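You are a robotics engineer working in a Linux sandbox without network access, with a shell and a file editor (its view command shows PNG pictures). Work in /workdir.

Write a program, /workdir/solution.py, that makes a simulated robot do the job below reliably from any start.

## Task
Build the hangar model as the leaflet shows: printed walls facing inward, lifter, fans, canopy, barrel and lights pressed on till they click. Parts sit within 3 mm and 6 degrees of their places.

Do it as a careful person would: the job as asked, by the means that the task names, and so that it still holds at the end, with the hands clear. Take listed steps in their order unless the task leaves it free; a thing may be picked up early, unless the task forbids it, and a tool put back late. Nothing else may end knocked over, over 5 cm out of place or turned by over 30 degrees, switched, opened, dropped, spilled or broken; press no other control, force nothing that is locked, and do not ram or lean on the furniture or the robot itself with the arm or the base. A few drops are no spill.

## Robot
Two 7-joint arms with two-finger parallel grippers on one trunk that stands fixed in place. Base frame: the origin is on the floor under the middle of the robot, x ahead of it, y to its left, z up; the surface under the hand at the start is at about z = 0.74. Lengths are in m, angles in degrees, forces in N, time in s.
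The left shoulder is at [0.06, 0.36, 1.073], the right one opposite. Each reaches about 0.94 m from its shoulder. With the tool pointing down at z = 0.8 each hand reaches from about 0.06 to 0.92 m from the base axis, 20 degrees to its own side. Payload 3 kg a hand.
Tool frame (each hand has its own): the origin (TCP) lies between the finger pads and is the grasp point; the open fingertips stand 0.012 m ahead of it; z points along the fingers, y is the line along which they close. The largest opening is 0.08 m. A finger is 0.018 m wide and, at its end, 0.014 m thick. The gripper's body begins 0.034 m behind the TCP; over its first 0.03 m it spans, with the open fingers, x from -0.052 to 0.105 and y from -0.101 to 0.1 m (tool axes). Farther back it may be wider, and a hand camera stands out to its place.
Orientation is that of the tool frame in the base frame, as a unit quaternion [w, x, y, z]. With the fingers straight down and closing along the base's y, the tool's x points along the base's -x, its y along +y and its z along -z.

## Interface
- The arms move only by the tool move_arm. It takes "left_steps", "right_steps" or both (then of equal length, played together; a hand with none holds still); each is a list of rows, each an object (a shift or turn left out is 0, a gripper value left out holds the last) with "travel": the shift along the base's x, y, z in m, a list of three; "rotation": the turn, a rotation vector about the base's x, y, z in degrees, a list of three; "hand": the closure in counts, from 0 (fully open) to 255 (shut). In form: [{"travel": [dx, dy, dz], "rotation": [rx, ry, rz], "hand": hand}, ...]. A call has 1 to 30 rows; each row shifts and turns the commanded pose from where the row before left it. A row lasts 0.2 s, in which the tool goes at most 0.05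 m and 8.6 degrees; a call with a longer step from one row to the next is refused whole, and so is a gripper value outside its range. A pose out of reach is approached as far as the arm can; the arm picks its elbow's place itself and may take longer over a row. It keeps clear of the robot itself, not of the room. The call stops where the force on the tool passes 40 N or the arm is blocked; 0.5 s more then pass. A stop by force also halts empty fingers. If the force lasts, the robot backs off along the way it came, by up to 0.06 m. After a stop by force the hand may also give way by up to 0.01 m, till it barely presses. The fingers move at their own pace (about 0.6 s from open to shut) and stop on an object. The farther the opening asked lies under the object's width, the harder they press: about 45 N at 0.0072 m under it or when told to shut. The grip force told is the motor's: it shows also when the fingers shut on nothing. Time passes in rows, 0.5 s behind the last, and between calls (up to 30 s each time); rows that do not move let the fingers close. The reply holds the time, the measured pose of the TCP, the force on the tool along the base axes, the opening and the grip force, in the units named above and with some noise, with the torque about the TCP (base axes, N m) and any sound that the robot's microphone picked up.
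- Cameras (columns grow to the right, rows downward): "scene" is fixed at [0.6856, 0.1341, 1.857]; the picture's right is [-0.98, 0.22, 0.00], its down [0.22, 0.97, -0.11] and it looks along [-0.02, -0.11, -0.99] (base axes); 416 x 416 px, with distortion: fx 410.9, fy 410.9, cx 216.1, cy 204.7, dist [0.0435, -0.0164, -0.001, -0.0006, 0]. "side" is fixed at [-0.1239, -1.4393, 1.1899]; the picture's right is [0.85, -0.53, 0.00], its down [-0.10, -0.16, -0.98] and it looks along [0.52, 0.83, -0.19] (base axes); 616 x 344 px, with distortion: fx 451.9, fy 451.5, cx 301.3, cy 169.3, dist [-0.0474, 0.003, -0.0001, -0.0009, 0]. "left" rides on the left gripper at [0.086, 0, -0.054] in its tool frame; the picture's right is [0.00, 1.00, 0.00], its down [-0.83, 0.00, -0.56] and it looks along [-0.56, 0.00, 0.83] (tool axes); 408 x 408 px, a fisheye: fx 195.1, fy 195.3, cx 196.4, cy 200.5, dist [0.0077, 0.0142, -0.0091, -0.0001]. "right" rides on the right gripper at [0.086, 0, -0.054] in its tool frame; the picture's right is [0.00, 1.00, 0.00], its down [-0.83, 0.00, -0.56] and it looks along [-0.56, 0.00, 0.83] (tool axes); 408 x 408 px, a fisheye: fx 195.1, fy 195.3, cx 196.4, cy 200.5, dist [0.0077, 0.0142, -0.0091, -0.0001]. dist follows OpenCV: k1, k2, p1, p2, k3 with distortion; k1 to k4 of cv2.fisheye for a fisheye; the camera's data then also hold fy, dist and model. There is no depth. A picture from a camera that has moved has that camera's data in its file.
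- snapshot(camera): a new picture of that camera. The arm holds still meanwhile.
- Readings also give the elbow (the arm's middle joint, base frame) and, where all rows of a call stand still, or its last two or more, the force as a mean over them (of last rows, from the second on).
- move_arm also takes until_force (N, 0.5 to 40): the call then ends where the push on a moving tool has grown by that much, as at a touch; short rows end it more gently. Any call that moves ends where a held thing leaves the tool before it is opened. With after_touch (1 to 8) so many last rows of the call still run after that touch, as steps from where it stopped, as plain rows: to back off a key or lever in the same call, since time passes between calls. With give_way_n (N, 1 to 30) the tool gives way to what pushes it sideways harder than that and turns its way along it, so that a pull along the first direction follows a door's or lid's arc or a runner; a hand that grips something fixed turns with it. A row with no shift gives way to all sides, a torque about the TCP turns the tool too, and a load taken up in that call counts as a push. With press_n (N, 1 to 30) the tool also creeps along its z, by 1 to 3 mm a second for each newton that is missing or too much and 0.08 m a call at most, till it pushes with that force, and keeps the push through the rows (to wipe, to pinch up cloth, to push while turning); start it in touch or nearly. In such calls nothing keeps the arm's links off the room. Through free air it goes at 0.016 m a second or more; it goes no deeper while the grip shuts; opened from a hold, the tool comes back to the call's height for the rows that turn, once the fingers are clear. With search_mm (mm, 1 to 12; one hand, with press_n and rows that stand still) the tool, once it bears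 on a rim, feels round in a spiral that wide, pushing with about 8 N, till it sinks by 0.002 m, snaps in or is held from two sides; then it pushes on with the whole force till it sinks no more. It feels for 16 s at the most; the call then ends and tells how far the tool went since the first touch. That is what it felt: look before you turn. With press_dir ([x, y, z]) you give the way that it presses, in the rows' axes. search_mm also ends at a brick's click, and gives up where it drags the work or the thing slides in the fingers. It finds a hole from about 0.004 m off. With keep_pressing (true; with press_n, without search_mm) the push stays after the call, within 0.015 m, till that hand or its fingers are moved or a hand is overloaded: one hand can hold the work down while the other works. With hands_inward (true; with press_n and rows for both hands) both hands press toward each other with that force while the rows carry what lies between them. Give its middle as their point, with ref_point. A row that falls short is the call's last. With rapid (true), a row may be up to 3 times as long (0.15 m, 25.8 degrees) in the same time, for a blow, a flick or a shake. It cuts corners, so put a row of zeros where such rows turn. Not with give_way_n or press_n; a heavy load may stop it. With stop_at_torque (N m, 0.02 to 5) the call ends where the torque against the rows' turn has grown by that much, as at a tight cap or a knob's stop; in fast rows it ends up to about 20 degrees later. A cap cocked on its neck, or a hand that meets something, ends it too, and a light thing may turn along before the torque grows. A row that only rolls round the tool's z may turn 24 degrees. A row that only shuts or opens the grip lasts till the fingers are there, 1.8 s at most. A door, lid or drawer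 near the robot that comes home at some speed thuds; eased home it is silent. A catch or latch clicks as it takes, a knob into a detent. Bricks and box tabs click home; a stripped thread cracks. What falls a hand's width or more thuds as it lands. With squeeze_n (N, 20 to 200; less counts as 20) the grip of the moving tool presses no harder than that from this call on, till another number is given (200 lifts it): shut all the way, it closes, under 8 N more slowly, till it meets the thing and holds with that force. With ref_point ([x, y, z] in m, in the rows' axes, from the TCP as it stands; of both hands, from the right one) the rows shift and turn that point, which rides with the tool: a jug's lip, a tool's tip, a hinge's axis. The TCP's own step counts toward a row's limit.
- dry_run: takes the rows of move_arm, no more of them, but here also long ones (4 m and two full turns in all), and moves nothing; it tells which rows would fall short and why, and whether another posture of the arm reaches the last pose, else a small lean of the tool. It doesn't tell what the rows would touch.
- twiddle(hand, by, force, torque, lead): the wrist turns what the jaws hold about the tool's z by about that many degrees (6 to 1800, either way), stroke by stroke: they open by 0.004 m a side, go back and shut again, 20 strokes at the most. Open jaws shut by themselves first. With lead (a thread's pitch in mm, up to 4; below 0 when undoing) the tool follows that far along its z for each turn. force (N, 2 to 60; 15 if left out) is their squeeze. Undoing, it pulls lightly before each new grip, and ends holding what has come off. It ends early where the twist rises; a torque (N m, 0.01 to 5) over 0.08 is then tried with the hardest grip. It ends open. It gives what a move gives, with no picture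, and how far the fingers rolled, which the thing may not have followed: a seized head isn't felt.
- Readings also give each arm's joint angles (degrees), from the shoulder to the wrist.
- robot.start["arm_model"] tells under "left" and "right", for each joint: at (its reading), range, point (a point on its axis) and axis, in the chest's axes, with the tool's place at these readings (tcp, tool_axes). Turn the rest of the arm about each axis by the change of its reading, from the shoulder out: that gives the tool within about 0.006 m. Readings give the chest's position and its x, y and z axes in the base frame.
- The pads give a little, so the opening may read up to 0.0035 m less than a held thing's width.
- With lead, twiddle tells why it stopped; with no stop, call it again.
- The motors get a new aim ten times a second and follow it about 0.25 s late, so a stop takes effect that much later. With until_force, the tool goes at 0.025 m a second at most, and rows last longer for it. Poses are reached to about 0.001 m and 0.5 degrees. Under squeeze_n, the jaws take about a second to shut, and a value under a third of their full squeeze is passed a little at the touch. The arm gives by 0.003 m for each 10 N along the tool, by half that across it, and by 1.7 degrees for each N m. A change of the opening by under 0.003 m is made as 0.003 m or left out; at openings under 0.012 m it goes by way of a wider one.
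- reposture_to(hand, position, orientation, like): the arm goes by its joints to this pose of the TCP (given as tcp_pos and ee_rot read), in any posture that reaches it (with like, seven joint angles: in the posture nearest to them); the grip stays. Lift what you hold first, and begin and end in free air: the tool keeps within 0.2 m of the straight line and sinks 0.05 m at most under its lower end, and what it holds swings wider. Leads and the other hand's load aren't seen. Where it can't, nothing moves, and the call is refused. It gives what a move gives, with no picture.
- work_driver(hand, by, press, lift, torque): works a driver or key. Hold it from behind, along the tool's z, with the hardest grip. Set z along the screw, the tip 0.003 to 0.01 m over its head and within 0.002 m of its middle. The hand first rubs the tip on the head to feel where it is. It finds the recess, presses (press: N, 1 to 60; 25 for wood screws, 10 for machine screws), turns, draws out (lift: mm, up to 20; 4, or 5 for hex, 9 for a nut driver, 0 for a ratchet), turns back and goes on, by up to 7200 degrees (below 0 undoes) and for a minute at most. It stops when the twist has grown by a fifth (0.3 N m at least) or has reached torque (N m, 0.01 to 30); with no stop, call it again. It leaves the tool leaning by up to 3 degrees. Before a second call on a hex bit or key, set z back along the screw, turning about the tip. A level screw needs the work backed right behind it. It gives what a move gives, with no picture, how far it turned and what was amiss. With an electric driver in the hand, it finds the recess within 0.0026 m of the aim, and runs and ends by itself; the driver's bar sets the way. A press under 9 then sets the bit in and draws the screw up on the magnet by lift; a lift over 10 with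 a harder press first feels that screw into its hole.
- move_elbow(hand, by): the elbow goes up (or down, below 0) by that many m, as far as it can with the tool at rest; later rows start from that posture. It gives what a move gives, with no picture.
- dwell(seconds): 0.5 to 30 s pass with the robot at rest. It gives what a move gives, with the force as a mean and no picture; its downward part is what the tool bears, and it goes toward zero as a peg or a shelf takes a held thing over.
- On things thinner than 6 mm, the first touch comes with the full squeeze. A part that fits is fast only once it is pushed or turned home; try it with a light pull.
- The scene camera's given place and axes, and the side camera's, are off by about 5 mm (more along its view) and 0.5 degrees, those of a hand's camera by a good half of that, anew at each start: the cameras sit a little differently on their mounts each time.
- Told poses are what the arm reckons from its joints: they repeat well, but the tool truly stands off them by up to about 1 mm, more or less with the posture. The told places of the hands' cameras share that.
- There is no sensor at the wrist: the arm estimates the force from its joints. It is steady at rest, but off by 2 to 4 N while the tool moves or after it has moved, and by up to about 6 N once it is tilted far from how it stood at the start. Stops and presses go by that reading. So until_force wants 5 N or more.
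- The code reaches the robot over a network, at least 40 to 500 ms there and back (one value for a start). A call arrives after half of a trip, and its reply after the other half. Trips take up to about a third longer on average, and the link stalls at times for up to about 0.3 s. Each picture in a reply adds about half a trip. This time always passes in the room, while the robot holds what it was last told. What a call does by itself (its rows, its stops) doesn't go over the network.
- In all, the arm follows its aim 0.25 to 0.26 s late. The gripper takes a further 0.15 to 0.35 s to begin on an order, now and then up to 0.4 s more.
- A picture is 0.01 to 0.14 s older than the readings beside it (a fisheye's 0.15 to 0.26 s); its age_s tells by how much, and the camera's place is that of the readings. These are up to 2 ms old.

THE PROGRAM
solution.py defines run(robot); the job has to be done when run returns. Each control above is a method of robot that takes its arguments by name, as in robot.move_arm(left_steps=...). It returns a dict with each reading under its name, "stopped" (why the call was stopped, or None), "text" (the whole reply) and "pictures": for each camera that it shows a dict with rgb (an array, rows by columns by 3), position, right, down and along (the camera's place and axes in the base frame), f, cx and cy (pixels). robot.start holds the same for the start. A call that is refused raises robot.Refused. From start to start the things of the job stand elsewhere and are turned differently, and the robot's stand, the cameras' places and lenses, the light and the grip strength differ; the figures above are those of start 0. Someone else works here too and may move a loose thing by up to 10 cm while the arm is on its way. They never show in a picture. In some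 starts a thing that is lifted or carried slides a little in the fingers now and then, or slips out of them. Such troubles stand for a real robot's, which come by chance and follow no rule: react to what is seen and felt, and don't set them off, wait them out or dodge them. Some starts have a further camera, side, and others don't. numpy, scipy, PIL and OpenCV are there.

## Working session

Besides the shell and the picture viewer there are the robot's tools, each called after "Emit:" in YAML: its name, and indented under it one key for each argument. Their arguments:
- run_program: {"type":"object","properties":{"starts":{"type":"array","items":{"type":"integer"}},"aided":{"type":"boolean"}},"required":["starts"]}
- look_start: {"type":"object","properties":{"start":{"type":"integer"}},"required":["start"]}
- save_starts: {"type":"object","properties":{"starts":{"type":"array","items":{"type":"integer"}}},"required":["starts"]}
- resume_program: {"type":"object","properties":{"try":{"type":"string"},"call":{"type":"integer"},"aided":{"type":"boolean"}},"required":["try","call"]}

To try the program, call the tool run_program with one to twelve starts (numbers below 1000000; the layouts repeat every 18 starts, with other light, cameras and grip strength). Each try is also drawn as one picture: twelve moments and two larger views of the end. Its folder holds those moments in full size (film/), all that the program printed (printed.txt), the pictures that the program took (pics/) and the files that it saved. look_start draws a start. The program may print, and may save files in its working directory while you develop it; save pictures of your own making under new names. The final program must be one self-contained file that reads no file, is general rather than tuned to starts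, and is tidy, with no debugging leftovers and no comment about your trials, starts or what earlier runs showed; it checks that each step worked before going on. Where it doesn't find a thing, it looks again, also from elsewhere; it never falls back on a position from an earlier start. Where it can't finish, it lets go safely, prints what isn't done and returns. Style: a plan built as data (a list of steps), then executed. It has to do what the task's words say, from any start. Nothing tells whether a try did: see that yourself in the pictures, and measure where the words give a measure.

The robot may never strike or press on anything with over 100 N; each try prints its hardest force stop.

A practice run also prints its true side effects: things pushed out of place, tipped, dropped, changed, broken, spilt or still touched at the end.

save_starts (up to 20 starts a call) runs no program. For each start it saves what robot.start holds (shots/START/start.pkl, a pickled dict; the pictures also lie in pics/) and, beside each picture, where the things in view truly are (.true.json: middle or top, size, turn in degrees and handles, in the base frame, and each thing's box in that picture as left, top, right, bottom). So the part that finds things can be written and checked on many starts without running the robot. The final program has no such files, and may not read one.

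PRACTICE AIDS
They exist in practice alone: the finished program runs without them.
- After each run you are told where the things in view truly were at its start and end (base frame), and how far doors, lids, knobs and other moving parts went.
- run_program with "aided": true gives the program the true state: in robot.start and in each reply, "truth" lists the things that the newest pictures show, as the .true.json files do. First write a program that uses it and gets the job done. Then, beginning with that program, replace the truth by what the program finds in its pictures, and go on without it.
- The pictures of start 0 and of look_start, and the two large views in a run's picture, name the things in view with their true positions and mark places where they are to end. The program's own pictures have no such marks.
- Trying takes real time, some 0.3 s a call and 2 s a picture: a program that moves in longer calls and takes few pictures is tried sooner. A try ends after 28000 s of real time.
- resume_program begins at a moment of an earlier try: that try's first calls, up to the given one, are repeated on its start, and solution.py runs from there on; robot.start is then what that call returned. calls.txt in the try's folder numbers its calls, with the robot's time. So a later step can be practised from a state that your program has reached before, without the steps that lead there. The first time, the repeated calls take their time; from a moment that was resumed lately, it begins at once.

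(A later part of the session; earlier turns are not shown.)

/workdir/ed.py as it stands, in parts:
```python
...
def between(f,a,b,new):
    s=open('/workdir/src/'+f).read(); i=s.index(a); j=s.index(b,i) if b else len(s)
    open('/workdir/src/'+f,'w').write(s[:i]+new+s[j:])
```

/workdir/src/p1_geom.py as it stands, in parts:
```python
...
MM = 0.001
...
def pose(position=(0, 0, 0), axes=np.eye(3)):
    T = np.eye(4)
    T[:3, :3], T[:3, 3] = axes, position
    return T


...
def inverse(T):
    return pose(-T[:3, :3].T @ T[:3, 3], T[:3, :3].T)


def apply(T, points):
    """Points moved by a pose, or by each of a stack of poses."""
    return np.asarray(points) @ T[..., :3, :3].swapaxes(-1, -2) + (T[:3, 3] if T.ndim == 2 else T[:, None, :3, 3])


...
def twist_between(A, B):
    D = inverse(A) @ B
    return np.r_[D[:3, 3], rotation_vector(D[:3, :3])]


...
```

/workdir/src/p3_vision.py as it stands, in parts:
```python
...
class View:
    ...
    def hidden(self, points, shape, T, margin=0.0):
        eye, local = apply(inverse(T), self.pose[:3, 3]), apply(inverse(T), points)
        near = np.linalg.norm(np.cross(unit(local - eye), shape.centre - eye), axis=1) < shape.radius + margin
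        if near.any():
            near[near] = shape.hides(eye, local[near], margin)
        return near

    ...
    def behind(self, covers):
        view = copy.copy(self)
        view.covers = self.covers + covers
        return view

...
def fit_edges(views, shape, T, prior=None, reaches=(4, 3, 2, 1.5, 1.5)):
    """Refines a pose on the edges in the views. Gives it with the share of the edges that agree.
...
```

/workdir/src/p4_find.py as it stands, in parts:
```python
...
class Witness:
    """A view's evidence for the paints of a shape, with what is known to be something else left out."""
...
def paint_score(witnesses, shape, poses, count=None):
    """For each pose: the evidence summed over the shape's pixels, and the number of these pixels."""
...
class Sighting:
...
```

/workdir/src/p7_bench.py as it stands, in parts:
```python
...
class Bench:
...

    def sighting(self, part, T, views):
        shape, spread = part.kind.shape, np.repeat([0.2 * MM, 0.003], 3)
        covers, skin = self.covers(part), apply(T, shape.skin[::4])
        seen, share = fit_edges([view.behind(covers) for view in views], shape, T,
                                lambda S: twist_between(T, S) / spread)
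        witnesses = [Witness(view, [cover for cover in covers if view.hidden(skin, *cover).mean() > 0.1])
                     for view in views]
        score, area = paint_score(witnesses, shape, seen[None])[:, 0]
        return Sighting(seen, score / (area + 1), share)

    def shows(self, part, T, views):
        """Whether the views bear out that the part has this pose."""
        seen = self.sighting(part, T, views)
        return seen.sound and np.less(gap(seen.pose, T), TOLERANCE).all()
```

```bash
cd /workdir && cat src/p8_build.py
```

```text
# ---------------------------------------------------------------- the plan

@dataclass
class Step:
    """A part's place on the base (mm), and how far above it the part meets its pin, post or groove.

    A part that has to click has presses: the points along its top where a fingertip may push it home."""
    kind: Kind
    at: tuple = (0, 0, 0)
    lead: float = 0
    yaw: float = 0
    presses: tuple = ()
    action: str = "carry"

    @property
    def place(self):
        return pose(np.array(self.at) * MM) @ turn(Z, self.yaw)


PLAN = [
    Step(BARREL, (-50, 20, 0), 8, presses=(0,)),
    Step(HULL, (27.5, -24, 0), 6, presses=(-24, 4)),
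    Step(FAN, (10, 17, 5), 6, presses=(0,)),
    Step(FAN, (10, -65, 5), 6, presses=(0,)),
    Step(CANOPY, (31.5, -24, 20), 6, presses=(-3, 6)),
    Step(BASE, action="draw_nearer"),
    Step(PILLAR, (-95, -35, 0), 89),
    Step(PILLAR, (-95, 60, 0), 89),
    Step(PILLAR, (0, 60, 0), 89),
    Step(PILLAR, (95, 60, 0), 89),
    Step(WINDOW_WALL, (-47.5, 60, 0), 70),
    Step(PIPE_WALL, (-95, 12.5, 0), 70, yaw=90),
    Step(DOOR_WALL, (47.5, 60, 0), 70),
    Step(RAIL, (0, 12.5, 70), 19),
    Step(LIGHT, (95, 60, 80), 9, presses=(0,)),
    Step(LIGHT, (-95, -35, 80), 9, presses=(0,)),
]

# Tool poses over the base: ahead, height, yaw and pitch. Camera places over the table: ahead and outward.
CALIBRATION_POSES = [(0, 0.9, -20, 0), (0, 0.93, -25, 30), (-0.06, 0.9, -110, 0), (-0.11, 0.9, -25, -20),
                     (-0.07, 0.9, 60, 0)]
SWEEPS = [[(-0.13, 0.17), (0.06, 0.19), (0.06, 0.39), (-0.13, 0.39)],
          [(-0.22, 0.05), (-0.22, 0.29), (-0.03, 0.46), (0.1, 0.3), (-0.03, 0.27), (-0.05, 0.1)]]


# ---------------------------------------------------------------- doing it

class Builder:
    def __init__(self, robot):
        self.arms = [Arm(robot, hand) for hand in HANDS]
        self.bench, self.sweeps = None, itertools.cycle(SWEEPS[::-1])

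    # ---- getting about

    def outline(self, arm):
        points = [BODY_POINTS, finger_points(arm.opening)]
        return np.vstack(points + ([apply(arm.grasp, arm.load.kind.shape.skin)] if arm.load else []))

    def lifts(self, arm, poses):
        """How far each tool pose has to rise to keep well clear of everything."""
        relief, outline = self.bench.relief(arm.load), self.outline(arm)
        bodies = (np.vstack([apply(T, outline), arm.joint_points(T)]) for T in poses)
        return np.array([max(0, 0.014 - relief.clearance(body, 15)) for body in bodies])

    def make_way_for(self, arm):
        for other in self.arms:
            if other is not arm and gap(other.aim, other.home)[0] > 0.05:
                self.go(other, other.home)

    def go(self, arm, goal):
        """Rises, crosses at a clear height and comes down to the goal; the last stretch it feels its way."""
        if goal is not arm.home:
            self.make_way_for(arm)
        inward = [shifted(T, (arm.home - T)[:3, 3] * (0.6, 0.6, 0)) for T in (arm.aim, goal)]
        for route in ([arm.aim, goal], [arm.aim, *inward, goal]):
            path = [arm.aim] + [T for A, B in zip(route, route[1:]) for T in arm.between(A, B, 0.012, 5)]
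            heights = np.array(path)[:, 2, 3] + self.lifts(arm, path)
            if heights.max() < 1.1:
                break
        else:
            raise Trouble("no clear way")
        waypoints = [shifted(T, Z * (heights.max() - T[2, 3])) for T in route]
        arm.move(*waypoints, shifted(goal, Z * (heights[-1] - goal[2, 3])))
        if heights[-1] > goal[2, 3] + MM and arm.feel(Z * (goal[2, 3] - heights[-1]), 12, 5 * MM):
            raise Trouble("something is in the way")

    def look_from(self, arm, eye):
        """Takes a picture from as near that place as reach and room allow."""
        back = unit((arm.shoulder - eye) * (1, 1, 0))
        poses = [tool_pose(eye + back * retreat, heading(-back), pitch)
                 for retreat in np.arange(0, 0.3, 0.02) for pitch in (0, 15)]
        poses = [T for T in (T @ pose(-arm.mount[:3, 3]) for T in poses) if arm.posture(T)[0] < WRIST_REACH - 0.01]
        lift, T = min(zip(self.lifts(arm, poses), poses), key=lambda option: option[0] > 0.12)
        self.go(arm, shifted(T, Z * lift))
        return arm.look()

    def nearest_arm(self, point):
        return min(self.arms, key=lambda arm: np.linalg.norm(point - arm.shoulder))

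    # ---- looking

    def spot_base(self, arm):
        for x, y in ((0.68, 0.05), (0.76, 0.12), (0.58, -0.05), (0.7, 0.3)):
            arm.move(tool_pose((x, y * arm.side, 0.97), -20 * arm.side))
            base = find_base(arm.look())
            if base is not None:
                return base
        raise Trouble("the base isn't to be seen")

    def calibrate(self, arm):
        base, views = self.bench.base.pose, []
        for ahead, z, yaw, pitch in CALIBRATION_POSES:
            arm.move(tool_pose((base[0, 3] + ahead, base[1, 3] + 0.02 * arm.side, z), yaw * arm.side, pitch))
            views.append(arm.look())
        found = calibrate(views, base)
        if not found:
            raise Trouble("the views of the base don't agree")
        arm.mount, self.bench.base.pose = arm.mount @ found[0], found[1]
        plate = apply(found[1], BASE.shape.skin[BASE.shape.paint == "grey"])
        arm.grey = np.median(np.vstack([view.colours(plate) for view in views]), 0)
        for view in views:
            view.pose, view.grey = view.tool @ arm.mount, arm.grey
        return views

    def sweep(self, arm, places):
        return [self.look_from(arm, self.bench.middle + (x, y * arm.side, 0.22)) for x, y in places]

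    def survey(self):
        left, right = self.arms
        right.move(right.home)
        self.bench, views = Bench(self.spot_base(left)), []
        for arm in self.arms:
            views += self.calibrate(arm)[::2] + self.sweep(arm, SWEEPS[0])
            self.go(arm, arm.home)
        self.bench.find_missing(views)
        if self.bench.missing():
            self.search()

    def search(self):
        """Looks over the table from other places than the last time."""
        places, views = next(self.sweeps), []
        for arm in self.arms:
            arm.grip(FULL_OPENING)
            views += self.sweep(arm, places)
        self.bench.find_missing(views)

    def look_at_base(self):
        arm = self.nearest_arm(self.bench.base.pose[:3, 3])
        for offset in ((-0.08, 0, 0.22), (-0.02, -0.08, 0.22), (-0.12, 0.08, 0.22)):
            view = self.look_from(arm, self.bench.base.pose[:3, 3] + offset)
            base = find_base(view)
            if base is not None:
                return self.bench.move_base(base)
        raise Trouble("the base isn't to be seen")

    def views_of(self, thing):
        """Pictures from two sides and from above; one of them shows an end of a lying part."""
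        arm = self.nearest_arm(thing.centre)
        arm.grip(FULL_OPENING)
        back, first = heading(arm.shoulder - thing.centre), 55
        if abs(thing.pose[2, 2]) < 0.7:
            first = wrapped(2 * (heading(thing.pose[:3, 2]) - back)) / 2
        above = thing.centre + Z * (0.1 + 0.6 * thing.kind.shape.radius)
        sides = [turn(Z, back + angle)[:3, 0] * 0.085 for angle in (first, first - np.copysign(110, first))]
        return [self.look_from(arm, above + side) for side in sides + [0]]

    def study(self, part):
        """Looks closely at a loose part, following it if it has moved. One that isn't there counts as missing."""
        for _ in range(3):
            views, was = self.views_of(part), part.centre
            if not self.bench.follow(part, views):
                break
            if np.linalg.norm(part.centre - was) < 0.02:
                return self.bench.review(views, part)
        self.bench.forget(part)
        raise Trouble(f"the {part.kind.name} isn't where it was")

    # ---- choosing

    def planner(self, part, goal, banned=(), without=()):
        return Planner(self.arms, self.bench.relief(part, *without), self.bench.floor, part.kind, goal, banned)

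    def plan(self, part, goal, method):
        """What that method of the planner proposes, checked for reach; None if there is nothing."""
        banned = []
        for _ in range(8):
            transfer = method(self.planner(part, goal, banned), part.pose)
            if transfer.cost == np.inf:
                break
            arm, tools = transfer.pick.arm, [transfer.pick.tool, transfer.place.tool]
            self.make_way_for(arm)
            failed = next((T for k, T in enumerate(tools) if not arm.can_reach(*tools[:k + 1])), None)
            if failed is None:
                return transfer
            banned.append((arm, failed))
        return None

    def put_aside(self, part, goal):
        self.study(part)
        transfer = self.plan(part, goal, Planner.aside)
        if transfer:
            self.pick(part, transfer.pick)
            self.set_down(transfer.place)
        return bool(transfer)

    def make_room(self, part, goal):
        """Puts aside a loose part that is in the hand's way, or else drags the part into the open."""
        others = [p for p in self.bench.parts if p is not part and not p.built and p.kind not in WALLS]
        for other in sorted(others, key=lambda p: np.linalg.norm(p.centre - part.centre)):
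            distance = np.linalg.norm(other.centre - [part.centre, goal[:3, 3]], axis=1).min() - other.kind.shape.radius
            if distance < 0.12 and self.planner(part, goal, without=[other]).next_transfer(part.pose).cost < np.inf:
                if self.put_aside(other, goal):
                    return
        stroke = self.plan(part, goal, Planner.drag)
        if not stroke:
            raise Trouble(f"there is no way to take the {part.kind.name}")
        self.drag(part, stroke)

    # ---- taking and setting down

    def drag(self, part, stroke):
        arm = stroke.pick.arm
        arm.grip(0)
        self.go(arm, shifted(stroke.pick.tool, Z * 0.02))
        if arm.feel(-Z * 0.028, 6, 2 * MM):
            arm.move(shifted(arm.aim, -Z * 1.5 * MM))
            arm.feel((stroke.place.part - stroke.pick.part)[:3, 3], 15, 4 * MM)
            part.pose = shifted(part.pose, (arm.tool - stroke.pick.tool)[:3, 3] * (1, 1, 0))
        self.let_go(arm, 0)

    def resting_pose(self, part, T, views):
        """Measures the part under the hand. Two views also tell its height."""
        shape, views = part.kind.shape, [view.behind(self.bench.covers(part)) for view in views]
        seen, share = fit_edges(views, shape, T, resting(shape, T, 3 if len(views) > 1 else 1))
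        if share < PART_SHARE or gap(seen, T)[0] > 4 * MM or not self.bench.shows(part, seen, views[-1:]):
            raise Trouble(f"the {part.kind.name} isn't where it was")
        return seen @ turn(Z, np.degrees(twist_between(seen, T)[5]) * (part.kind.fold == ROUND))

    def take(self, part, stance):
        """Shuts the fingers on the part. Gives its pose in the tool's axes."""
        arm, grasp = stance.arm, stance.hold.grasp
        hover = shifted(stance.tool, Z * 0.04)
        arm.grip(stance.opening)
        self.go(arm, shifted(hover, Z * self.lifts(arm, [hover])))
        above = arm.look()
        T = self.resting_pose(part, stance.part, [above])
        tool = T @ inverse(grasp)
        miss = (tool - arm.tool)[:3, 3]
        arm.ease(shifted(arm.aim, miss * (1, 1, 0)), shifted(arm.aim, miss + Z * 3 * MM))
        arm.move(shifted(tool, (arm.aim - arm.tool)[:3, 3]), travel=2 * MM)
        part.pose = self.resting_pose(part, T, [above, arm.look()])
        slip = twist_between(arm.tool, part.pose @ inverse(grasp)) * BETWEEN_PADS
        arm.grip(0)
        if not -4.5 * MM < arm.opening - stance.hold.width < 1.5 * MM or arm.opening < 1 * MM:
            arm.grip(stance.opening)
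            raise Trouble(f"the fingers missed the {part.kind.name}")
        return nudged(np.eye(4), slip) @ grasp

    def pick(self, part, stance):
        arm = stance.arm
        arm.grasp, arm.load, arm.source = self.take(part, stance), part, stance
        arm.move(shifted(arm.aim, Z * 0.025), travel=8 * MM)

    def let_go(self, arm, opening):
        if arm.load:
            arm.load.pose, arm.load = arm.tool @ arm.grasp, None
        arm.grip(opening)
        arm.move(shifted(arm.aim, Z * 0.048), travel=0.012)

    def set_down(self, stance):
        arm = stance.arm
        lead = SLOT_DEPTH * (arm.load.kind in WALLS)
        self.go(arm, shifted(stance.part @ inverse(arm.grasp), Z * (lead + 0.02)))
        self.sight_load(arm, arm.look())
        tool = stance.part @ inverse(arm.grasp)
        if lead:
            self.slide_in(arm, stance.part, lead)
        else:
            arm.feel(Z * ((tool - arm.tool)[2, 3] - 1 * MM), 6)
        self.let_go(arm, stance.opening)

    # ---- fitting

    def sight_load(self, arm, view):
        """Measures how the part sits in the fingers, where it may have slid or swung. Tells whether it shows."""
        shape, views = arm.load.kind.shape, [view.behind(self.bench.covers(arm.load))]

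        def fitted(slide, swing, slack):
            tool = shifted(view.tool, -Z * slide * MM) @ turn(Y, swing)
            spread = np.array([0.3 * MM * slack, 0.2 * MM, 0.5 * MM * slack, 0.002, 0.02 * slack, 0.002])
            return fit_edges(views, shape, tool @ arm.grasp,
                             lambda T: twist_between(tool, T @ inverse(arm.grasp)) / spread)

        T, share = fitted(0, 0, 0.3)
        moved = max((fitted(slide, swing, 0.8) for slide in range(-6, 13, 3) for swing in (-16, -8, 0, 8, 16)),
                    key=lambda fit: fit[1])
        if moved[1] > share + 0.12:
            T, share = moved
        if share > HELD_SHARE:
            arm.grasp = inverse(view.tool) @ T
        return share > HELD_SHARE

    def sight(self, arm):
        """Measures the base and the part in the hand in one picture."""
        view, bench = arm.look(), self.bench
        if not self.sight_load(arm, view):
            raise Trouble(f"the {arm.load.kind.name} has shifted in the fingers")
        covers = [p.cover for p in bench.parts if p is not arm.load] + [(arm.load.kind.shape, view.tool @ arm.grasp)]
        base, share = fit_edges([view.behind(covers)], BASE.shape, bench.base.pose, level_at(PLATE_Z, 1 * MM, 0.002))
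        if share < BASE_SHARE:
            raise Trouble("the base isn't where it was")
        bench.move_base(base)

    def slide_in(self, arm, seat, lead, tight=False):
        """Lowers the part onto its pin or into its groove, pressing it if it is tight. Tells whether it is in."""
        def short():
            return (arm.tool @ arm.grasp - seat)[2, 3]

        enough, arm.clicks = lead - 2.8 * MM if tight else 2.5 * MM, 0
        arm.settle(shifted(seat @ inverse(arm.grasp), Z * (lead + 2 * MM)), arm.grasp[:3, 3])
        for attempt in range(4):
            if attempt and not arm.feel_round() and short() > lead - 2 * MM:
                break
            arm.feel(-Z * (short() + 8 * MM), travel=max(1 * MM, short() / 24))
            if tight and (attempt or short() < lead - 1 * MM):
                arm.feel(-Z * 0.03, PRESS_FORCE, 1 * MM)
            self.sight_load(arm, arm.look())
            if short() < enough:
                return True
        return False

    def fit(self, step, stance):
        arm, part, lead, base = stance.arm, stance.arm.load, step.lead * MM, self.bench.base
        place = inverse(base.pose) @ stance.part

        def over(height):
            return shifted(base.pose @ place @ inverse(arm.grasp), Z * (lead + height))

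        self.go(arm, over(0.022))
        self.sight(arm)
        for _ in range(3):
            arm.ease(over(0.018), over(8 * MM))
            self.sight(arm)
            if self.slide_in(arm, base.pose @ place, lead, bool(step.presses)):
                break
            arm.move(shifted(arm.aim, Z * (over(0.015) - arm.aim)[2, 3]), travel=5 * MM)
            self.sight(arm)
        else:
            raise Trouble(f"the {part.kind.name} doesn't go home")
        self.let_go(arm, stance.opening)
        part.pose = base.pose @ place
        for x in 2 * step.presses:
            if not arm.clicks:
                self.press_home(arm, apply(part.pose, X * x * MM))
        part.built = self.bench.shows(part, part.pose, [arm.look()])
        part.built = part.built or self.bench.shows(part, part.pose, self.views_of(part))
        if not part.built:
            raise Trouble(f"the {part.kind.name} doesn't sit in its place")

    @staticmethod
    def press_home(arm, point):
        """Presses with the shut fingertips on what stands over the point."""
        arm.grip(0)
        above = shifted(arm.aim, (point - apply(arm.tool, Z * 12 * MM)) * (1, 1, 0))
        arm.ease(above)
        arm.feel(-Z * 0.07, PRESS_FORCE + 5, 2.5 * MM)
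        arm.move(above, travel=0.01)

    # ---- the steps

    def carry(self, step):
        """Brings a part one stage on toward the step's place. Tells whether it now sits there."""
        if not self.bench.loose(step.kind):
            self.search()
        goal = self.bench.base.pose @ step.place
        part = min(self.bench.loose(step.kind), default=None, key=lambda p: self.planner(p, goal).direct(p.pose).cost)
        if not part:
            raise Trouble(f"no {step.kind.name} is to be seen")
        self.study(part)
        transfer = self.plan(part, goal, Planner.next_transfer)
        if not transfer:
            self.make_room(part, goal)
        elif transfer.final:
            self.pick(part, transfer.pick)
            self.fit(step, transfer.place)
        else:
            self.pick(part, transfer.pick)
            self.set_down(transfer.place)
        return part.built

    def draw_nearer(self, _):
        """Slides the base a little toward the robot by a post if no arm could otherwise bring each wall to its place."""
        bench, base = self.bench, self.bench.base
        trips = [np.array([tool_pose(T[:3, 3] + Z * 0.06) for T in (wall.pose, base.pose @ step.place)])
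                 for step in PLAN if step.kind in WALLS for wall in bench.loose(step.kind)]
        stretches = np.array([[arm.posture(trip)[0].max() for arm in self.arms] for trip in trips] + [[0, 0]])
        worst = stretches[stretches.min(1).argmax()]
        way = unit((self.arms[worst.argmin()].shoulder - bench.middle) * (1, 1, 0))
        shift = (bench.middle + way * BASE_SHIFT - base.pose[:3, 3]) * (1, 1, 0)
        if worst.min() < WRIST_REACH + 0.02 or np.linalg.norm(shift) < 8 * MM:
            return True
        goal = shifted(base.pose, shift)
        taken = Relief(bench.middle, [Thing(BASE, goal)])
        for part in bench.parts:
            if not part.built and taken.clearance(apply(part.pose, part.kind.shape.skin), 15) < -3 * MM:
                return not self.put_aside(part, goal)
        transfer = self.plan(base, goal, Planner.direct)
        if transfer:
            arm = transfer.pick.arm
            grasp = self.take(base, transfer.pick)
            arm.feel(shift, 20, 3 * MM)
            bench.move_base(arm.tool @ grasp)
            self.let_go(arm, transfer.place.opening)
            self.look_at_base()
        return not transfer

    def free_hands(self):
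        """Puts back what a hand still holds, notes where a lost part fell, and lifts the hands clear."""
        for arm in self.arms:
            if arm.load and arm.opening < 0.4 * arm.source.hold.width:
                arm.load.pose = self.bench.floor.lowered(arm.load.kind.shape.corners, arm.tool @ arm.grasp)
                arm.load = None
            lift = self.lifts(arm, [arm.aim])[0]
            if lift:
                arm.move(shifted(arm.aim, Z * min(lift + 0.01, 0.15)), travel=8 * MM)
            if arm.load:
                self.set_down(arm.source)

    def do(self, step):
        """Tells whether the step got done."""
        troubled = False
        for _ in range(CARRIES):
            try:
                if troubled:
                    self.free_hands()
                    self.look_at_base()
                    troubled = False
                if getattr(self, step.action)(step):
                    return True
            except Trouble:
                troubled = True
        return False

    def finish(self):
        self.free_hands()
        for arm in self.arms:
            self.go(arm, arm.home)


BETWEEN_PADS = np.array([1, 0, 1, 0, 1, 0])
PRESS_FORCE = 30
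SLOT_DEPTH = 14 * MM
BASE_SHIFT = 0.04
CARRIES = 8


def run(robot):
    builder = Builder(robot)
    builder.survey()
    left = list(itertools.dropwhile(builder.do, PLAN))
    builder.finish()
    print("Not done: " + ", ".join(step.kind.name for step in left) if left else "The hangar is built.")
```

```bash
cd /workdir && cat src/z_debug.py rv.py t29.py ed.py lg.sh
```

```text
# ================= development only
import pickle, time, traceback, sys, io
np.set_printoptions(precision=2, suppress=True, linewidth=200)
RESUME = None
LOG, VIEWS, DBG = [], [], dict(calls=0, truth=None, clock=0, depth=0)
KINDS = {k.name: k for k in [MAT, BASE, LEAFLET, HOLDER, *WALLS, *KIT]}
SHAPES = {**{k.name: k.shape for k in KINDS.values()}, "post": POST_SHAPE, "palm": PALM, "f1": FINGERS[1], "f2": FINGERS[-1]}
def log(*a): LOG.append("#%d %s" % (DBG["calls"], "  " * DBG["depth"]) + " ".join(str(x) for x in a))
def P(T): return "(%.1f %.1f %.1f y%.1f t%.1f)" % (*T[:3, 3] / MM, heading(T[:3, 0]), np.degrees(np.arccos(np.clip(abs(T[2, 2]), -1, 1))))
def TW(A, B): t = twist_between(A, B); return "[%.2f %.2f %.2f | %.2f %.2f %.2f]" % (*t[:3] / MM, *np.degrees(t[3:]))
def S(x):
    if isinstance(x, np.ndarray): return P(x) if x.shape == (4, 4) else str(x / MM)
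    if isinstance(x, Arm): return x.hand
    if isinstance(x, Thing): return x.kind.name + P(x.pose)
    if isinstance(x, Step): return x.kind.name + str(x.at)
    if isinstance(x, Kind): return x.name
    if isinstance(x, Stance): return "%s%s c%.1f op%.0f" % (x.arm.hand, P(x.tool), x.cost, x.opening / MM) if x.arm else "none"
    if isinstance(x, Transfer): return "T%.1f %s > %s %s" % (x.cost, S(x.pick), S(x.place), x.final) if x.pick else "NONE"
    if isinstance(x, View): return "v%d" % x.n
    if isinstance(x, (list, tuple)): return "[" + " ".join(S(y) for y in x[:6]) + "]"
    if callable(x): return x.__name__
    if isinstance(x, float): return "%.4g" % x
    return str(x)
class Pk(pickle.Pickler):
    def persistent_id(self, o):
        if isinstance(o, Kind): return ("kind", o.name)
        if isinstance(o, Shape): return ("shape", next(n for n, s in SHAPES.items() if s is o))
        if isinstance(o, Spy): return ("robot", 0)
        if isinstance(o, type) and o.__name__ in globals() and o.__module__ == __name__: return ("class", o.__name__)
def dump(o, path):
    with open(path, "wb") as f: Pk(f).dump(o)
def load(path, robot=None):
    class Un(pickle.Unpickler):
        def persistent_load(self, p): return {"kind": KINDS, "shape": SHAPES, "robot": {0: robot}, "class": globals()}[p[0]][p[1]]
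    return Un(open(path, "rb")).load()
def _vstate(v):
    d = {k: x for k, x in v.__dict__.items() if k not in ("rgb", "likenesses")}; return d
def _vset(v, d):
    v.__dict__.update(d); v.likenesses = {}
    v.rgb = cv2.GaussianBlur(np.float32(cv2.imdecode(d["png"], 1)), (0, 0), 0.7)
View.__getstate__, View.__setstate__ = _vstate, _vset
def _vcopy(v): w = View.__new__(View); w.__dict__.update(v.__dict__); return w
View.__copy__ = _vcopy
class Spy:
    def __init__(self, robot): self._r = robot; self.start = robot.start; self.Refused = robot.Refused
    def __getattr__(self, name):
        def call(**kw):
            r = getattr(self._r, name)(**kw); DBG["calls"] += 1
            if name == "snapshot": DBG["truth"] = r.get("truth"); DBG["pic"] = r["pictures"][kw["camera"]]
            elif name == "dry_run":
                if "fall short" in r["text"]: log("dry", r["text"][:200])
            else:
                h = kw.get("hand") or ("left" if "left_steps" in kw else "right"); rows = kw.get(h + "_steps", []); DBG["clock"] = r["clock"]
                d = np.sum([x.get("travel", [0, 0, 0]) for x in rows], 0) / MM
                log(".", h[0], name[:4], len(rows), d, *[f"{k}={v}" for k, v in kw.items() if "steps" not in k], *["hand=%d" % x["hand"] for x in rows[:1] if "hand" in x], "->", np.array(r[h + "_tcp_pos"]) / MM,
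                    "F", r[h + "_ft_force"], "op%.1f" % (r[h + "_opening"] / MM), "ELBOW%s" % r[h + "_elbow"] if abs(r[h + "_elbow"][1]) > 0.48 or r[h + "_elbow"][2] < 1.03 else "", r.get("heard") or "", (r["stopped"] or "")[:110])
            return r
        return call
def trace(cls, name):
    f = getattr(cls, name, None)
    if f is None: return
    def g(self, *a, **k):
        log(name, *map(S, a)); DBG["depth"] += 1; t0 = time.process_time()
        try: r = f(self, *a, **k)
        except Trouble as e:
            if not getattr(e, "told", 0):
                e.told = 1; log("TROUBLE", e); print("#%d trouble: %s" % (DBG["calls"], e)); dump(DBG["builder"], "trouble%d.pkl" % DBG["calls"])
            raise
        finally: DBG["depth"] -= 1
        if r is not None: log("=", S(r), "%.1fs" % (time.process_time() - t0))
        return r
    setattr(cls, name, g)
_look = Arm.look
def look(self, *a):
    v = _look(self, *a); v.n, v.call, v.truth, v.hand = len(VIEWS), DBG["calls"], DBG["truth"], self.hand
    v.png = cv2.imencode(".png", np.uint8(DBG["pic"]["rgb"]))[1]; v.tag = sys._getframe(1).f_code.co_name
    b = DBG["builder"].bench; v.things = [(t.kind, t.pose.copy(), t.built) for t in b.things(self.load)] if b else []
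    v.held = (self.load.kind, self.grasp.copy()) if self.load else None
    VIEWS.append(_vstate(v)); log("look v%d" % v.n); return v
Arm.look = look
_fit = fit_edges
def fit_edges(views, shape, T, *a, **k):
    R, share = _fit(views, shape, T, *a, **k); who = sys._getframe(1).f_code.co_name
    if DBG.get("builder") and who not in ("judged", "<listcomp>", "<genexpr>", "calibrate", "find_base"):
        log("fit", who, next((n for n, s in SHAPES.items() if s is shape), "?"), P(R), TW(T, R), "%.2f" % share)
    return R, share
for _n in "draw_nearer put_aside survey search study plan pick set_down fit let_go calibrate free_hands press_home make_room drag look_at_base".split(): trace(Builder, _n)
for _n in "locate find_missing shows".split(): trace(Bench, _n)
_init = Builder.__init__
def init(self, robot):
    DBG["builder"] = self
    if RESUME:
        self.__dict__.update(load("/workdir/" + RESUME, robot).__dict__); self.survey = lambda: None
        DBG["calls"] = int(RESUME.split("_")[-1][:-4])
        del PLAN[:int(RESUME.split("state")[1].split("_")[0])]
    else: _init(self, robot)
Builder.__init__ = init
_do, ALL = Builder.do, list(PLAN)
def do(self, step):
    self.__dict__.pop("survey", None)
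    k = next(i for i, s in enumerate(ALL) if s is step); dump(self, "state%d_%d.pkl" % (k, DBG["calls"]))
    if k == 0: log("PARTS", *["\n      " + S(t) for t in self.bench.things()])
    log("STEP", k, S(step), "clock %.0f" % DBG["clock"]); return _do(self, step)
Builder.do = do
_run = run
def run(robot):
    t0 = time.time()
    try: _run(Spy(robot))
    except Exception: log(traceback.format_exc()); print(traceback.format_exc()[-250:])
    finally:
        open("log.txt", "w").write("\n".join(LOG)); dump(VIEWS, "views.pkl")
        if DBG.get("builder"): dump(DBG["builder"], "end.pkl")
        print("calls", DBG["calls"], "views", len(VIEWS), "clock", DBG["clock"], "real %.0f cpu %.0f" % (time.time() - t0, time.process_time()))
# helper: load a run's views
exec(open('/workdir/dev.py').read())
import pickle,glob
KINDS = {k.name: k for k in [MAT, BASE, LEAFLET, HOLDER, *WALLS, *KIT]}
SHAPES = {**{k.name: k.shape for k in KINDS.values()}, "post": POST_SHAPE, "palm": PALM, "f1": FINGERS[1], "f2": FINGERS[-1]}
def load(path):
    class Un(pickle.Unpickler):
        def persistent_load(self, p): return {"kind": KINDS, "shape": SHAPES, "robot": {0: None}, "class": globals()}[p[0]][p[1]]
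    return Un(open(path, "rb")).load()
def _vset(v, d):
    v.__dict__.update(d); v.likenesses = {}
    v.rgb = cv2.GaussianBlur(np.float32(cv2.imdecode(d["png"], 1)), (0, 0), 0.7)
View.__setstate__=_vset
def _vcopy(v): w = View.__new__(View); w.__dict__.update(v.__dict__); return w
View.__copy__ = _vcopy
def rundir(r): return sorted(glob.glob('/workdir/runs/'+r))[0]
class Views:
    def __init__(s,r): s.raw=load(rundir(r)+'/views.pkl')
    def __len__(s): return len(s.raw)
    def __getitem__(s,k):
        v=View.__new__(View); _vset(v,s.raw[k]); return v
def P(T): return "(%.1f %.1f %.1f y%.1f t%.1f)" % (*T[:3, 3] / MM, heading(T[:3, 0]), np.degrees(np.arccos(np.clip((T[2, 2]), -1, 1))))
def TW(A, B): t = twist_between(A, B); return "[%.2f %.2f %.2f | %.2f %.2f %.2f]" % (*t[:3] / MM, *np.degrees(t[3:]))
def crop(view,point,half=0.03,size=300,g=0.7,label=None):
    c=view.project(np.array(point)); s=size/2/(half/np.linalg.norm(view.pose[:3,3]-point)*view.focal[0])
    M=np.array([[-s,0,size/2+s*c[0]],[0,-s,size/2+s*c[1]]])
    im=gam(np.clip(cv2.warpAffine(view.rgb,M,(size,size),flags=cv2.INTER_CUBIC),0,255)[:,:,::-1],g).copy()
    if label: cv2.putText(im,label,(3,14),0,0.45,(0,255,255),1)
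    return im
def whole(view,size=408,g=0.7,label=None):
    im=cv2.resize(gam(np.clip(view.rgb,0,255)[::-1,::-1,::-1],g).copy(),(size,size))
    if label: cv2.putText(im,label,(3,14),0,0.45,(0,255,255),1)
    return im
def save(ims,cols,name='v/a.png'):
    h=max(i.shape[0] for i in ims); w=max(i.shape[1] for i in ims); rows=-(-len(ims)//cols)
    out=np.zeros((rows*h,cols*w,3),np.uint8)
    for k,i in enumerate(ims): out[k//cols*h:k//cols*h+i.shape[0],k%cols*w:k%cols*w+i.shape[1]]=i
    cv2.imwrite('/workdir/'+name,out)
exec(open('t28.py').read().split("if __name__=='__main__':\n for")[0])
res={}
for pat in sys.argv[1:]:
  for d in sorted(glob.glob('runs/'+pat)):
    if not os.path.exists(d+'/views.pkl'): continue
    V=Views(os.path.basename(d))
    for k in range(len(V)):
        tag=V.raw[k]['tag']
        if tag not in ('fit','resting_pose','pick'): continue
        v=V[k]; b=bench_of(v)
        if v.held: continue
        p=min(b.parts,key=lambda p:p.kind.shape.distance(apply(inverse(p.pose),v.tool[:3,3]-np.outer(np.arange(0,.07,.005),Z))).min())
        t=true_of(v,p.kind,p.centre)
        if not t: continue
        ok=np.linalg.norm(t['centre']-p.centre)<.004
        s=b.sighting(p,p.pose,[v]); res.setdefault((p.kind.name,tag[:3] if ok else 'NEG'),[]).append((s.paint,s.edges,s.quality))
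        for dx in (X,-X,Y,-Y):
            s=b.sighting(p,shifted(p.pose,dx*0.035),[v]); res.setdefault((p.kind.name,'neg'),[]).append((s.paint,s.edges,s.quality))
for k,a in sorted(res.items()): print(k,len(a),np.min(a,0).round(2),np.max(a,0).round(2))
def sub(f,*prs):
    s=open('/workdir/src/'+f).read()
    for a,b in zip(prs[::2],prs[1::2]):
        assert s.count(a)==1,(f,s.count(a),a); s=s.replace(a,b)
    open('/workdir/src/'+f,'w').write(s)
def between(f,a,b,new):
    s=open('/workdir/src/'+f).read(); i=s.index(a); j=s.index(b,i) if b else len(s)
    open('/workdir/src/'+f,'w').write(s[:i]+new+s[j:])
#!/bin/sh
# lg.sh run from to : compact log
d=$(ls -d /workdir/runs/$1* | head -1)
awk -v a=${2:-0} -v b=${3:-99999} '{n=substr($1,2)+0; if(substr($1,1,1)=="#") c=n; if(c>=a&&c<=b) print}' $d/log.txt | grep -v ' look v' | sed -E 's/stopped in row ([0-9]+) \((left|right) hand\): /STOP\1 /; s/the force on the tool changed.*/force/; s/ +/ /g; s/press_dir=\[0, 0, -1\]//; s/until_force/uf/; s/ move / /; s/it sank and bears.*/sank/' | cut -c1-${4:-170}
```

```bash
cd /workdir && cat t28.py t17.py dev.py && time python3 t29.py '01[0-3]*'
```

```text
# regression: locate on logged study triples vs truth
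exec(open('t23.py').read().split("if __name__=='__main__':\n")[0])
import re,time
def bench_of(v):
    b=Bench([T for k,T,_ in v.things if k is BASE][0])
    for k,T,bu in v.things:
        t=Thing(k,T.copy(),bu)
        if k is MAT: b.mat=t
        elif k is LEAFLET: b.leaflet=t
        elif k is HOLDER: b.holder=t
        elif k is not BASE: b.parts.append(t)
    return b
if __name__=='__main__':
 for pat in sys.argv[1:]:
  for d in sorted(glob.glob('runs/'+pat)):
    if not os.path.exists(d+'/views.pkl'): continue
    V=Views(os.path.basename(d)); out=[]; seen=set()
    for m in re.finditer(r'locate (\w+)\((\S+) (\S+) (\S+) .*\[v(\d+) v(\d+) v(\d+)\] 0.04',open(d+'/log.txt').read()):
        kd=KINDS[m[1]]; p=np.float64(m.groups()[1:4])*MM; vs=[V[int(k)] for k in m.groups()[4:]]
        key=(m[1],*np.int32(p[:2]*40))
        if key in seen: continue
        seen.add(key)
        b=bench_of(vs[0]); part=min(b.loose(kd),key=lambda t:np.linalg.norm(t.pose[:3,3]-p)); t0=time.time()
        f=sightings(kd,b.witnesses(vs,part),b.floor,square_round(part.centre,.04))
        if not f: out.append(m[1][:3]+' none'); continue
        s=f[0][0]; t=true_of(vs[0],kd,part.centre)
        if not t: continue
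        out.append('%s v%s e%.1f t%.0f/%d p%.2f s%.2f'%(m[1][:3],m[5],np.linalg.norm(apply(s.pose,kd.shape.centre)-t['centre'])/MM,np.degrees(np.arccos(np.clip(s.pose[2,2],-1,1))),t['tilt'],s.paint,s.edges)+(' h%.2f/%.2f'%(socket_evidence(vs,s.pose),socket_evidence(vs,swung(s.pose,np.pi*s.pose[:3,0],apply(s.pose,kd.shape.centre)))) if kd in (BARREL,FAN) else '')+(' %.0fs'%(time.time()-t0) if time.time()-t0>3 else ''))
    print(d[5:],' | '.join(out),flush=True)
from t13 import *
class FakeRobot:
    start=pickle.load(open('shots/0/start.pkl','rb'))
    def snapshot(self,camera): return self.start
def show(t):
    if t.cost==np.inf: return 'NONE'
    a=t.pick.arm; f=lambda s:'%.0f/%.0f'%tuple(a.posture(s.tool)[1:3])
    return '%s %.1f[%s>%s]'%(a.hand[0],t.cost,f(t.pick),f(t.place))
if __name__=='__main__':
 arms=[Arm(FakeRobot(),h) for h in HANDS]
 for s in map(int,sys.argv[1:]):
    vs,base,mat,cov=setup(s); tr=truths(s); b=Bench(base.pose); t0=time.time()
    b.find_missing([v for v in vs if v.tag=='survey']+[v for v in vs if v.tag=='cal'][::2])
    out=[f'{s} {time.time()-t0:.0f}s miss {[k.name for k in b.missing()]} mat {((b.mat.pose-base.pose)[:2,3]/MM).round(1)} leaf {((b.leaflet.pose-base.pose)[:2,3]/MM).round()}']
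    for p in b.parts:
        d,ti,ya,t=err(p.kind,p.pose,tr)
        if d>3 or abs(ti)>8 or abs(ya)>8: out.append('!!%s %.0fmm t%.0f(%d) y%.0f'%(p.kind.name,d,ti,t['tilt'],ya))
    pickle.dump([(t.kind.name,t.pose) for t in b.things()],open(f'v/bench{s}.pkl','wb'))
    print(*out,flush=True)
import glob,json,sys,os
for _f in sorted(glob.glob('/workdir/src/p*.py')): exec(compile(open(_f).read(),_f,'exec'))
np.set_printoptions(precision=4,suppress=True,linewidth=170)
from rect import grid,gam
def pic(path):
    path=path.replace('.png','')
    d=json.load(open(path+'.json')); d['rgb']=cv2.imread(path+'.png')[:,:,::-1].copy(); return d
def overlay(view,shape,T,size=440,reach=1.5,pad=10,g=0.7,label=None):
    px=view.project(apply(T,shape.corners)); lo=np.maximum(px.min(0)-pad,0); hi=np.minimum(px.max(0)+pad,view.rgb.shape[1::-1])
    c=(lo+hi)/2; s=size/max((hi-lo).max(),10)
    M=np.array([[s,0,size/2-s*c[0]],[0,s,size/2-s*c[1]]])
    if view.fisheye: M=np.array([[-s,0,size/2+s*c[0]],[0,-s,size/2+s*c[1]]])
    im=gam(np.clip(cv2.warpAffine(view.rgb,M,(size,size),flags=cv2.INTER_CUBIC),0,255)[:,:,::-1],g).copy()
    m=match_edges(view,shape,T,reach)
    if m:
        for p,o,w in zip(m.pixels,m.offsets,m.weights):
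            q=M@np.r_[p,1]; cv2.circle(im,(int(q[0]*16),int(q[1]*16)),16,(255,255,0) if w>.2 and abs(o)<.7 else (255,0,255),-1,cv2.LINE_AA,4)
    if label: cv2.putText(im,label,(3,14),0,0.45,(0,255,255),1)
    return im
def ortho(view,T,xs,ys,z,res):
    u,v=np.meshgrid(np.arange(xs[0],xs[1],res),np.arange(ys[1],ys[0],-res))
    return np.clip(sample(view.rgb,view.project(apply(T,np.stack([u,v,np.full(u.shape,z)],-1)*MM)),cv2.INTER_CUBIC),0,255)
('barrel', 'NEG') 1 [-0.8  0.1 -0.6] [-0.8  0.1 -0.6]
('barrel', 'fit') 6 [0.62 0.6  1.87] [0.9  0.9  2.68]
('barrel', 'neg') 200 [-0.96  0.   -0.89] [0.69 0.25 1.07]
('barrel', 'res') 43 [0.19 0.59 1.42] [0.87 0.86 2.59]
('canopy', 'NEG') 2 [-0.95  0.12 -0.7 ] [-0.95  0.13 -0.69]
('canopy', 'fit') 2 [0.   0.75 1.51] [0.   0.83 1.66]
('canopy', 'neg') 68 [-0.97  0.03 -0.87] [-0.08  0.32  0.2 ]
('canopy', 'pic') 1 [0.84 0.79 2.42] [0.84 0.79 2.42]
('canopy', 'res') 12 [0.23 0.73 1.8 ] [0.88 0.92 2.66]
('door wall', 'neg') 8 [-0.95  0.1  -0.65] [0.27 0.63 1.53]
('door wall', 'pic') 2 [0.22 0.79 1.8 ] [0.38 0.9  2.18]
('fan', 'fit') 9 [0.   0.34 0.79] [0.6  0.61 1.75]
('fan', 'neg') 192 [-0.97  0.   -0.92] [0.22 0.3  0.64]
('fan', 'pic') 5 [0.33 0.32 0.98] [0.59 0.65 1.85]
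('fan', 'res') 34 [0.16 0.43 1.07] [0.8  0.72 2.01]
('lifter', 'NEG') 9 [0.12 0.19 0.5 ] [0.57 0.29 1.13]
('lifter', 'fit') 7 [0.32 0.26 1.01] [0.79 0.77 1.99]
('lifter', 'neg') 184 [-0.61  0.05 -0.47] [0.05 0.21 0.4 ]
('lifter', 'pic') 5 [0.5  0.45 1.47] [0.85 0.75 2.3 ]
('lifter', 'res') 25 [0.22 0.26 0.75] [0.79 0.71 2.11]
('light', 'neg') 20 [-0.96  0.   -0.78] [0.31 0.24 0.79]
('light', 'pic') 5 [0.53 0.58 1.69] [0.68 0.69 2.06]
('pillar', 'neg') 36 [-0.95  0.06 -0.81] [0.03 0.34 0.4 ]
('pillar', 'pic') 9 [0.52 0.67 1.87] [0.9  0.85 2.47]
('pipe wall', 'neg') 8 [-0.75  0.17 -0.42] [0.36 0.68 1.73]
('pipe wall', 'pic') 2 [0.49 0.8  2.08] [0.69 0.9  2.49]
('rail', 'neg') 12 [-0.87  0.21 -0.44] [0.75 0.63 1.87]
('rail', 'pic') 3 [0.81 0.85 2.58] [0.92 0.9  2.72]
('window wall', 'neg') 16 [-0.95  0.1  -0.58] [0.39 0.67 1.63]
('window wall', 'pic') 4 [0.11 0.79 1.69] [0.73 0.86 2.42]
real	0m39.268s
user	0m38.138s
sys	0m1.176s
```

```bash
cd /workdir && python3 - <<'E'
from ed import *
between('p7_bench.py','    def sighting(self','    def shows(','''    def sighting(self, part, T, views):
        shape, spread = part.kind.shape, np.repeat([0.2 * MM, 0.003], 3)
        covers, witnesses = self.covers(part), []
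        seen, share = fit_edges([view.behind(covers) for view in views], shape, T,
                                lambda S: twist_between(T, S) / spread)
        for view in views:
            facing = (shape.patch * (apply(inverse(T), view.pose[:3, 3]) - shape.skin)).sum(1) > 0
            front = apply(T, shape.skin[facing])
            witnesses.append(Witness(view, [cover for cover in covers if view.hidden(front, *cover).mean() > 0.2]))
        score, area = paint_score(witnesses, shape, seen[None])[:, 0]
        return Sighting(seen, score / (area + 1), share)

''')
E
sed -i 's/s=b.sighting(p,p.pose,\[v\]); res/s=b.sighting(p,p.pose,[v])\n        if ok and (s.quality<1.1 or s.edges<.33): print(d,k,p.kind.name,tag,round(s.paint,2),round(s.edges,2),t["tilt"],P(p.pose))\n        res/' t29.py
python3 t29.py '01[0-3]*' | grep -v "'neg'"
```

```text
runs/010_start1 22 fan pick 0.33 0.32 1 (603.3 -501.4 742.9 y62.1 t8.1)
runs/013_start11 40 lifter fit 0.49 0.26 4 (639.2 -66.7 765.3 y-89.9 t0.0)
runs/013_start13 36 lifter resting_pose 0.5 0.28 0 (619.4 -201.1 751.8 y3.2 t15.9)
runs/013_start13 63 lifter resting_pose 0.22 0.26 0 (618.3 -201.4 751.1 y3.6 t11.1)
runs/013_start4 122 fan resting_pose 0.16 0.46 85 (570.1 -449.6 750.4 y87.0 t90.0)
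('barrel', 'NEG') 1 [-0.8  0.1 -0.6] [-0.8  0.1 -0.6]
('barrel', 'fit') 6 [0.62 0.6  1.87] [0.9  0.9  2.68]
('barrel', 'res') 43 [0.19 0.59 1.42] [0.87 0.86 2.59]
('canopy', 'NEG') 2 [-0.95  0.12 -0.7 ] [-0.95  0.13 -0.69]
('canopy', 'fit') 2 [0.77 0.75 2.36] [0.85 0.83 2.44]
('canopy', 'pic') 1 [0.84 0.79 2.42] [0.84 0.79 2.42]
('canopy', 'res') 12 [0.23 0.73 1.8 ] [0.88 0.92 2.66]
('door wall', 'pic') 2 [0.38 0.79 2.02] [0.44 0.9  2.18]
('fan', 'fit') 9 [0.46 0.34 1.16] [0.62 0.61 1.75]
('fan', 'pic') 5 [0.33 0.32 0.98] [0.59 0.65 1.85]
('fan', 'res') 34 [0.16 0.43 1.07] [0.8  0.72 2.01]
('lifter', 'NEG') 9 [0.12 0.19 0.5 ] [0.57 0.29 1.13]
('lifter', 'fit') 7 [0.27 0.26 1.01] [0.79 0.77 1.99]
('lifter', 'pic') 5 [0.5  0.45 1.47] [0.85 0.75 2.3 ]
('lifter', 'res') 25 [0.22 0.26 0.75] [0.79 0.71 2.11]
('light', 'pic') 5 [0.53 0.58 1.69] [0.68 0.69 2.06]
('pillar', 'pic') 9 [0.63 0.67 2.03] [0.9  0.85 2.51]
('pipe wall', 'pic') 2 [0.49 0.8  2.08] [0.69 0.9  2.49]
('rail', 'pic') 3 [0.81 0.85 2.58] [0.92 0.9  2.72]
('window wall', 'pic') 4 [0.38 0.79 1.96] [0.73 0.86 2.42]
```

```bash
cd /workdir && (time python3 t17.py 0 2 3 4 6 8 9 10 11 13 14 15) 2>&1 | tail -20
```

```text
0 31s miss ['pillar'] mat [-0.5 -0.1] leaf [178.   4.]
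2 29s miss [] mat [-0.3 -0.1] leaf [178. -28.]
3 30s miss ['pillar'] mat [-0.5 -0.4] leaf [178.   0.]
4 30s miss ['light'] mat [-0.8  0.4] leaf [178.   0.]
6 32s miss [] mat [-0.6 -0.2] leaf [178.   4.]
8 32s miss ['fan'] mat [-0.4  0.3] leaf [174.  40.]
9 30s miss [] mat [ 0.5 -0.7] leaf [178.   4.]
10 29s miss ['canopy', 'light'] mat [-0.3 -0.3] leaf [178.   0.]
11 30s miss ['fan'] mat [-0.3 -0.3] leaf [178.   0.]
13 29s miss [] mat [ 0.2 -0.6] leaf [182.  44.] !!fan 154mm t90(0) y-0
14 31s miss [] mat [-0.9 -0.1] leaf [182.  -4.]
15 29s miss [] mat [-0.5 -0.1] leaf [178.   0.] !!barrel 1mm t22(68) y0 !!canopy 2mm t0(31) y103

real	6m5.860s
user	6m8.622s
sys	0m2.082s
```

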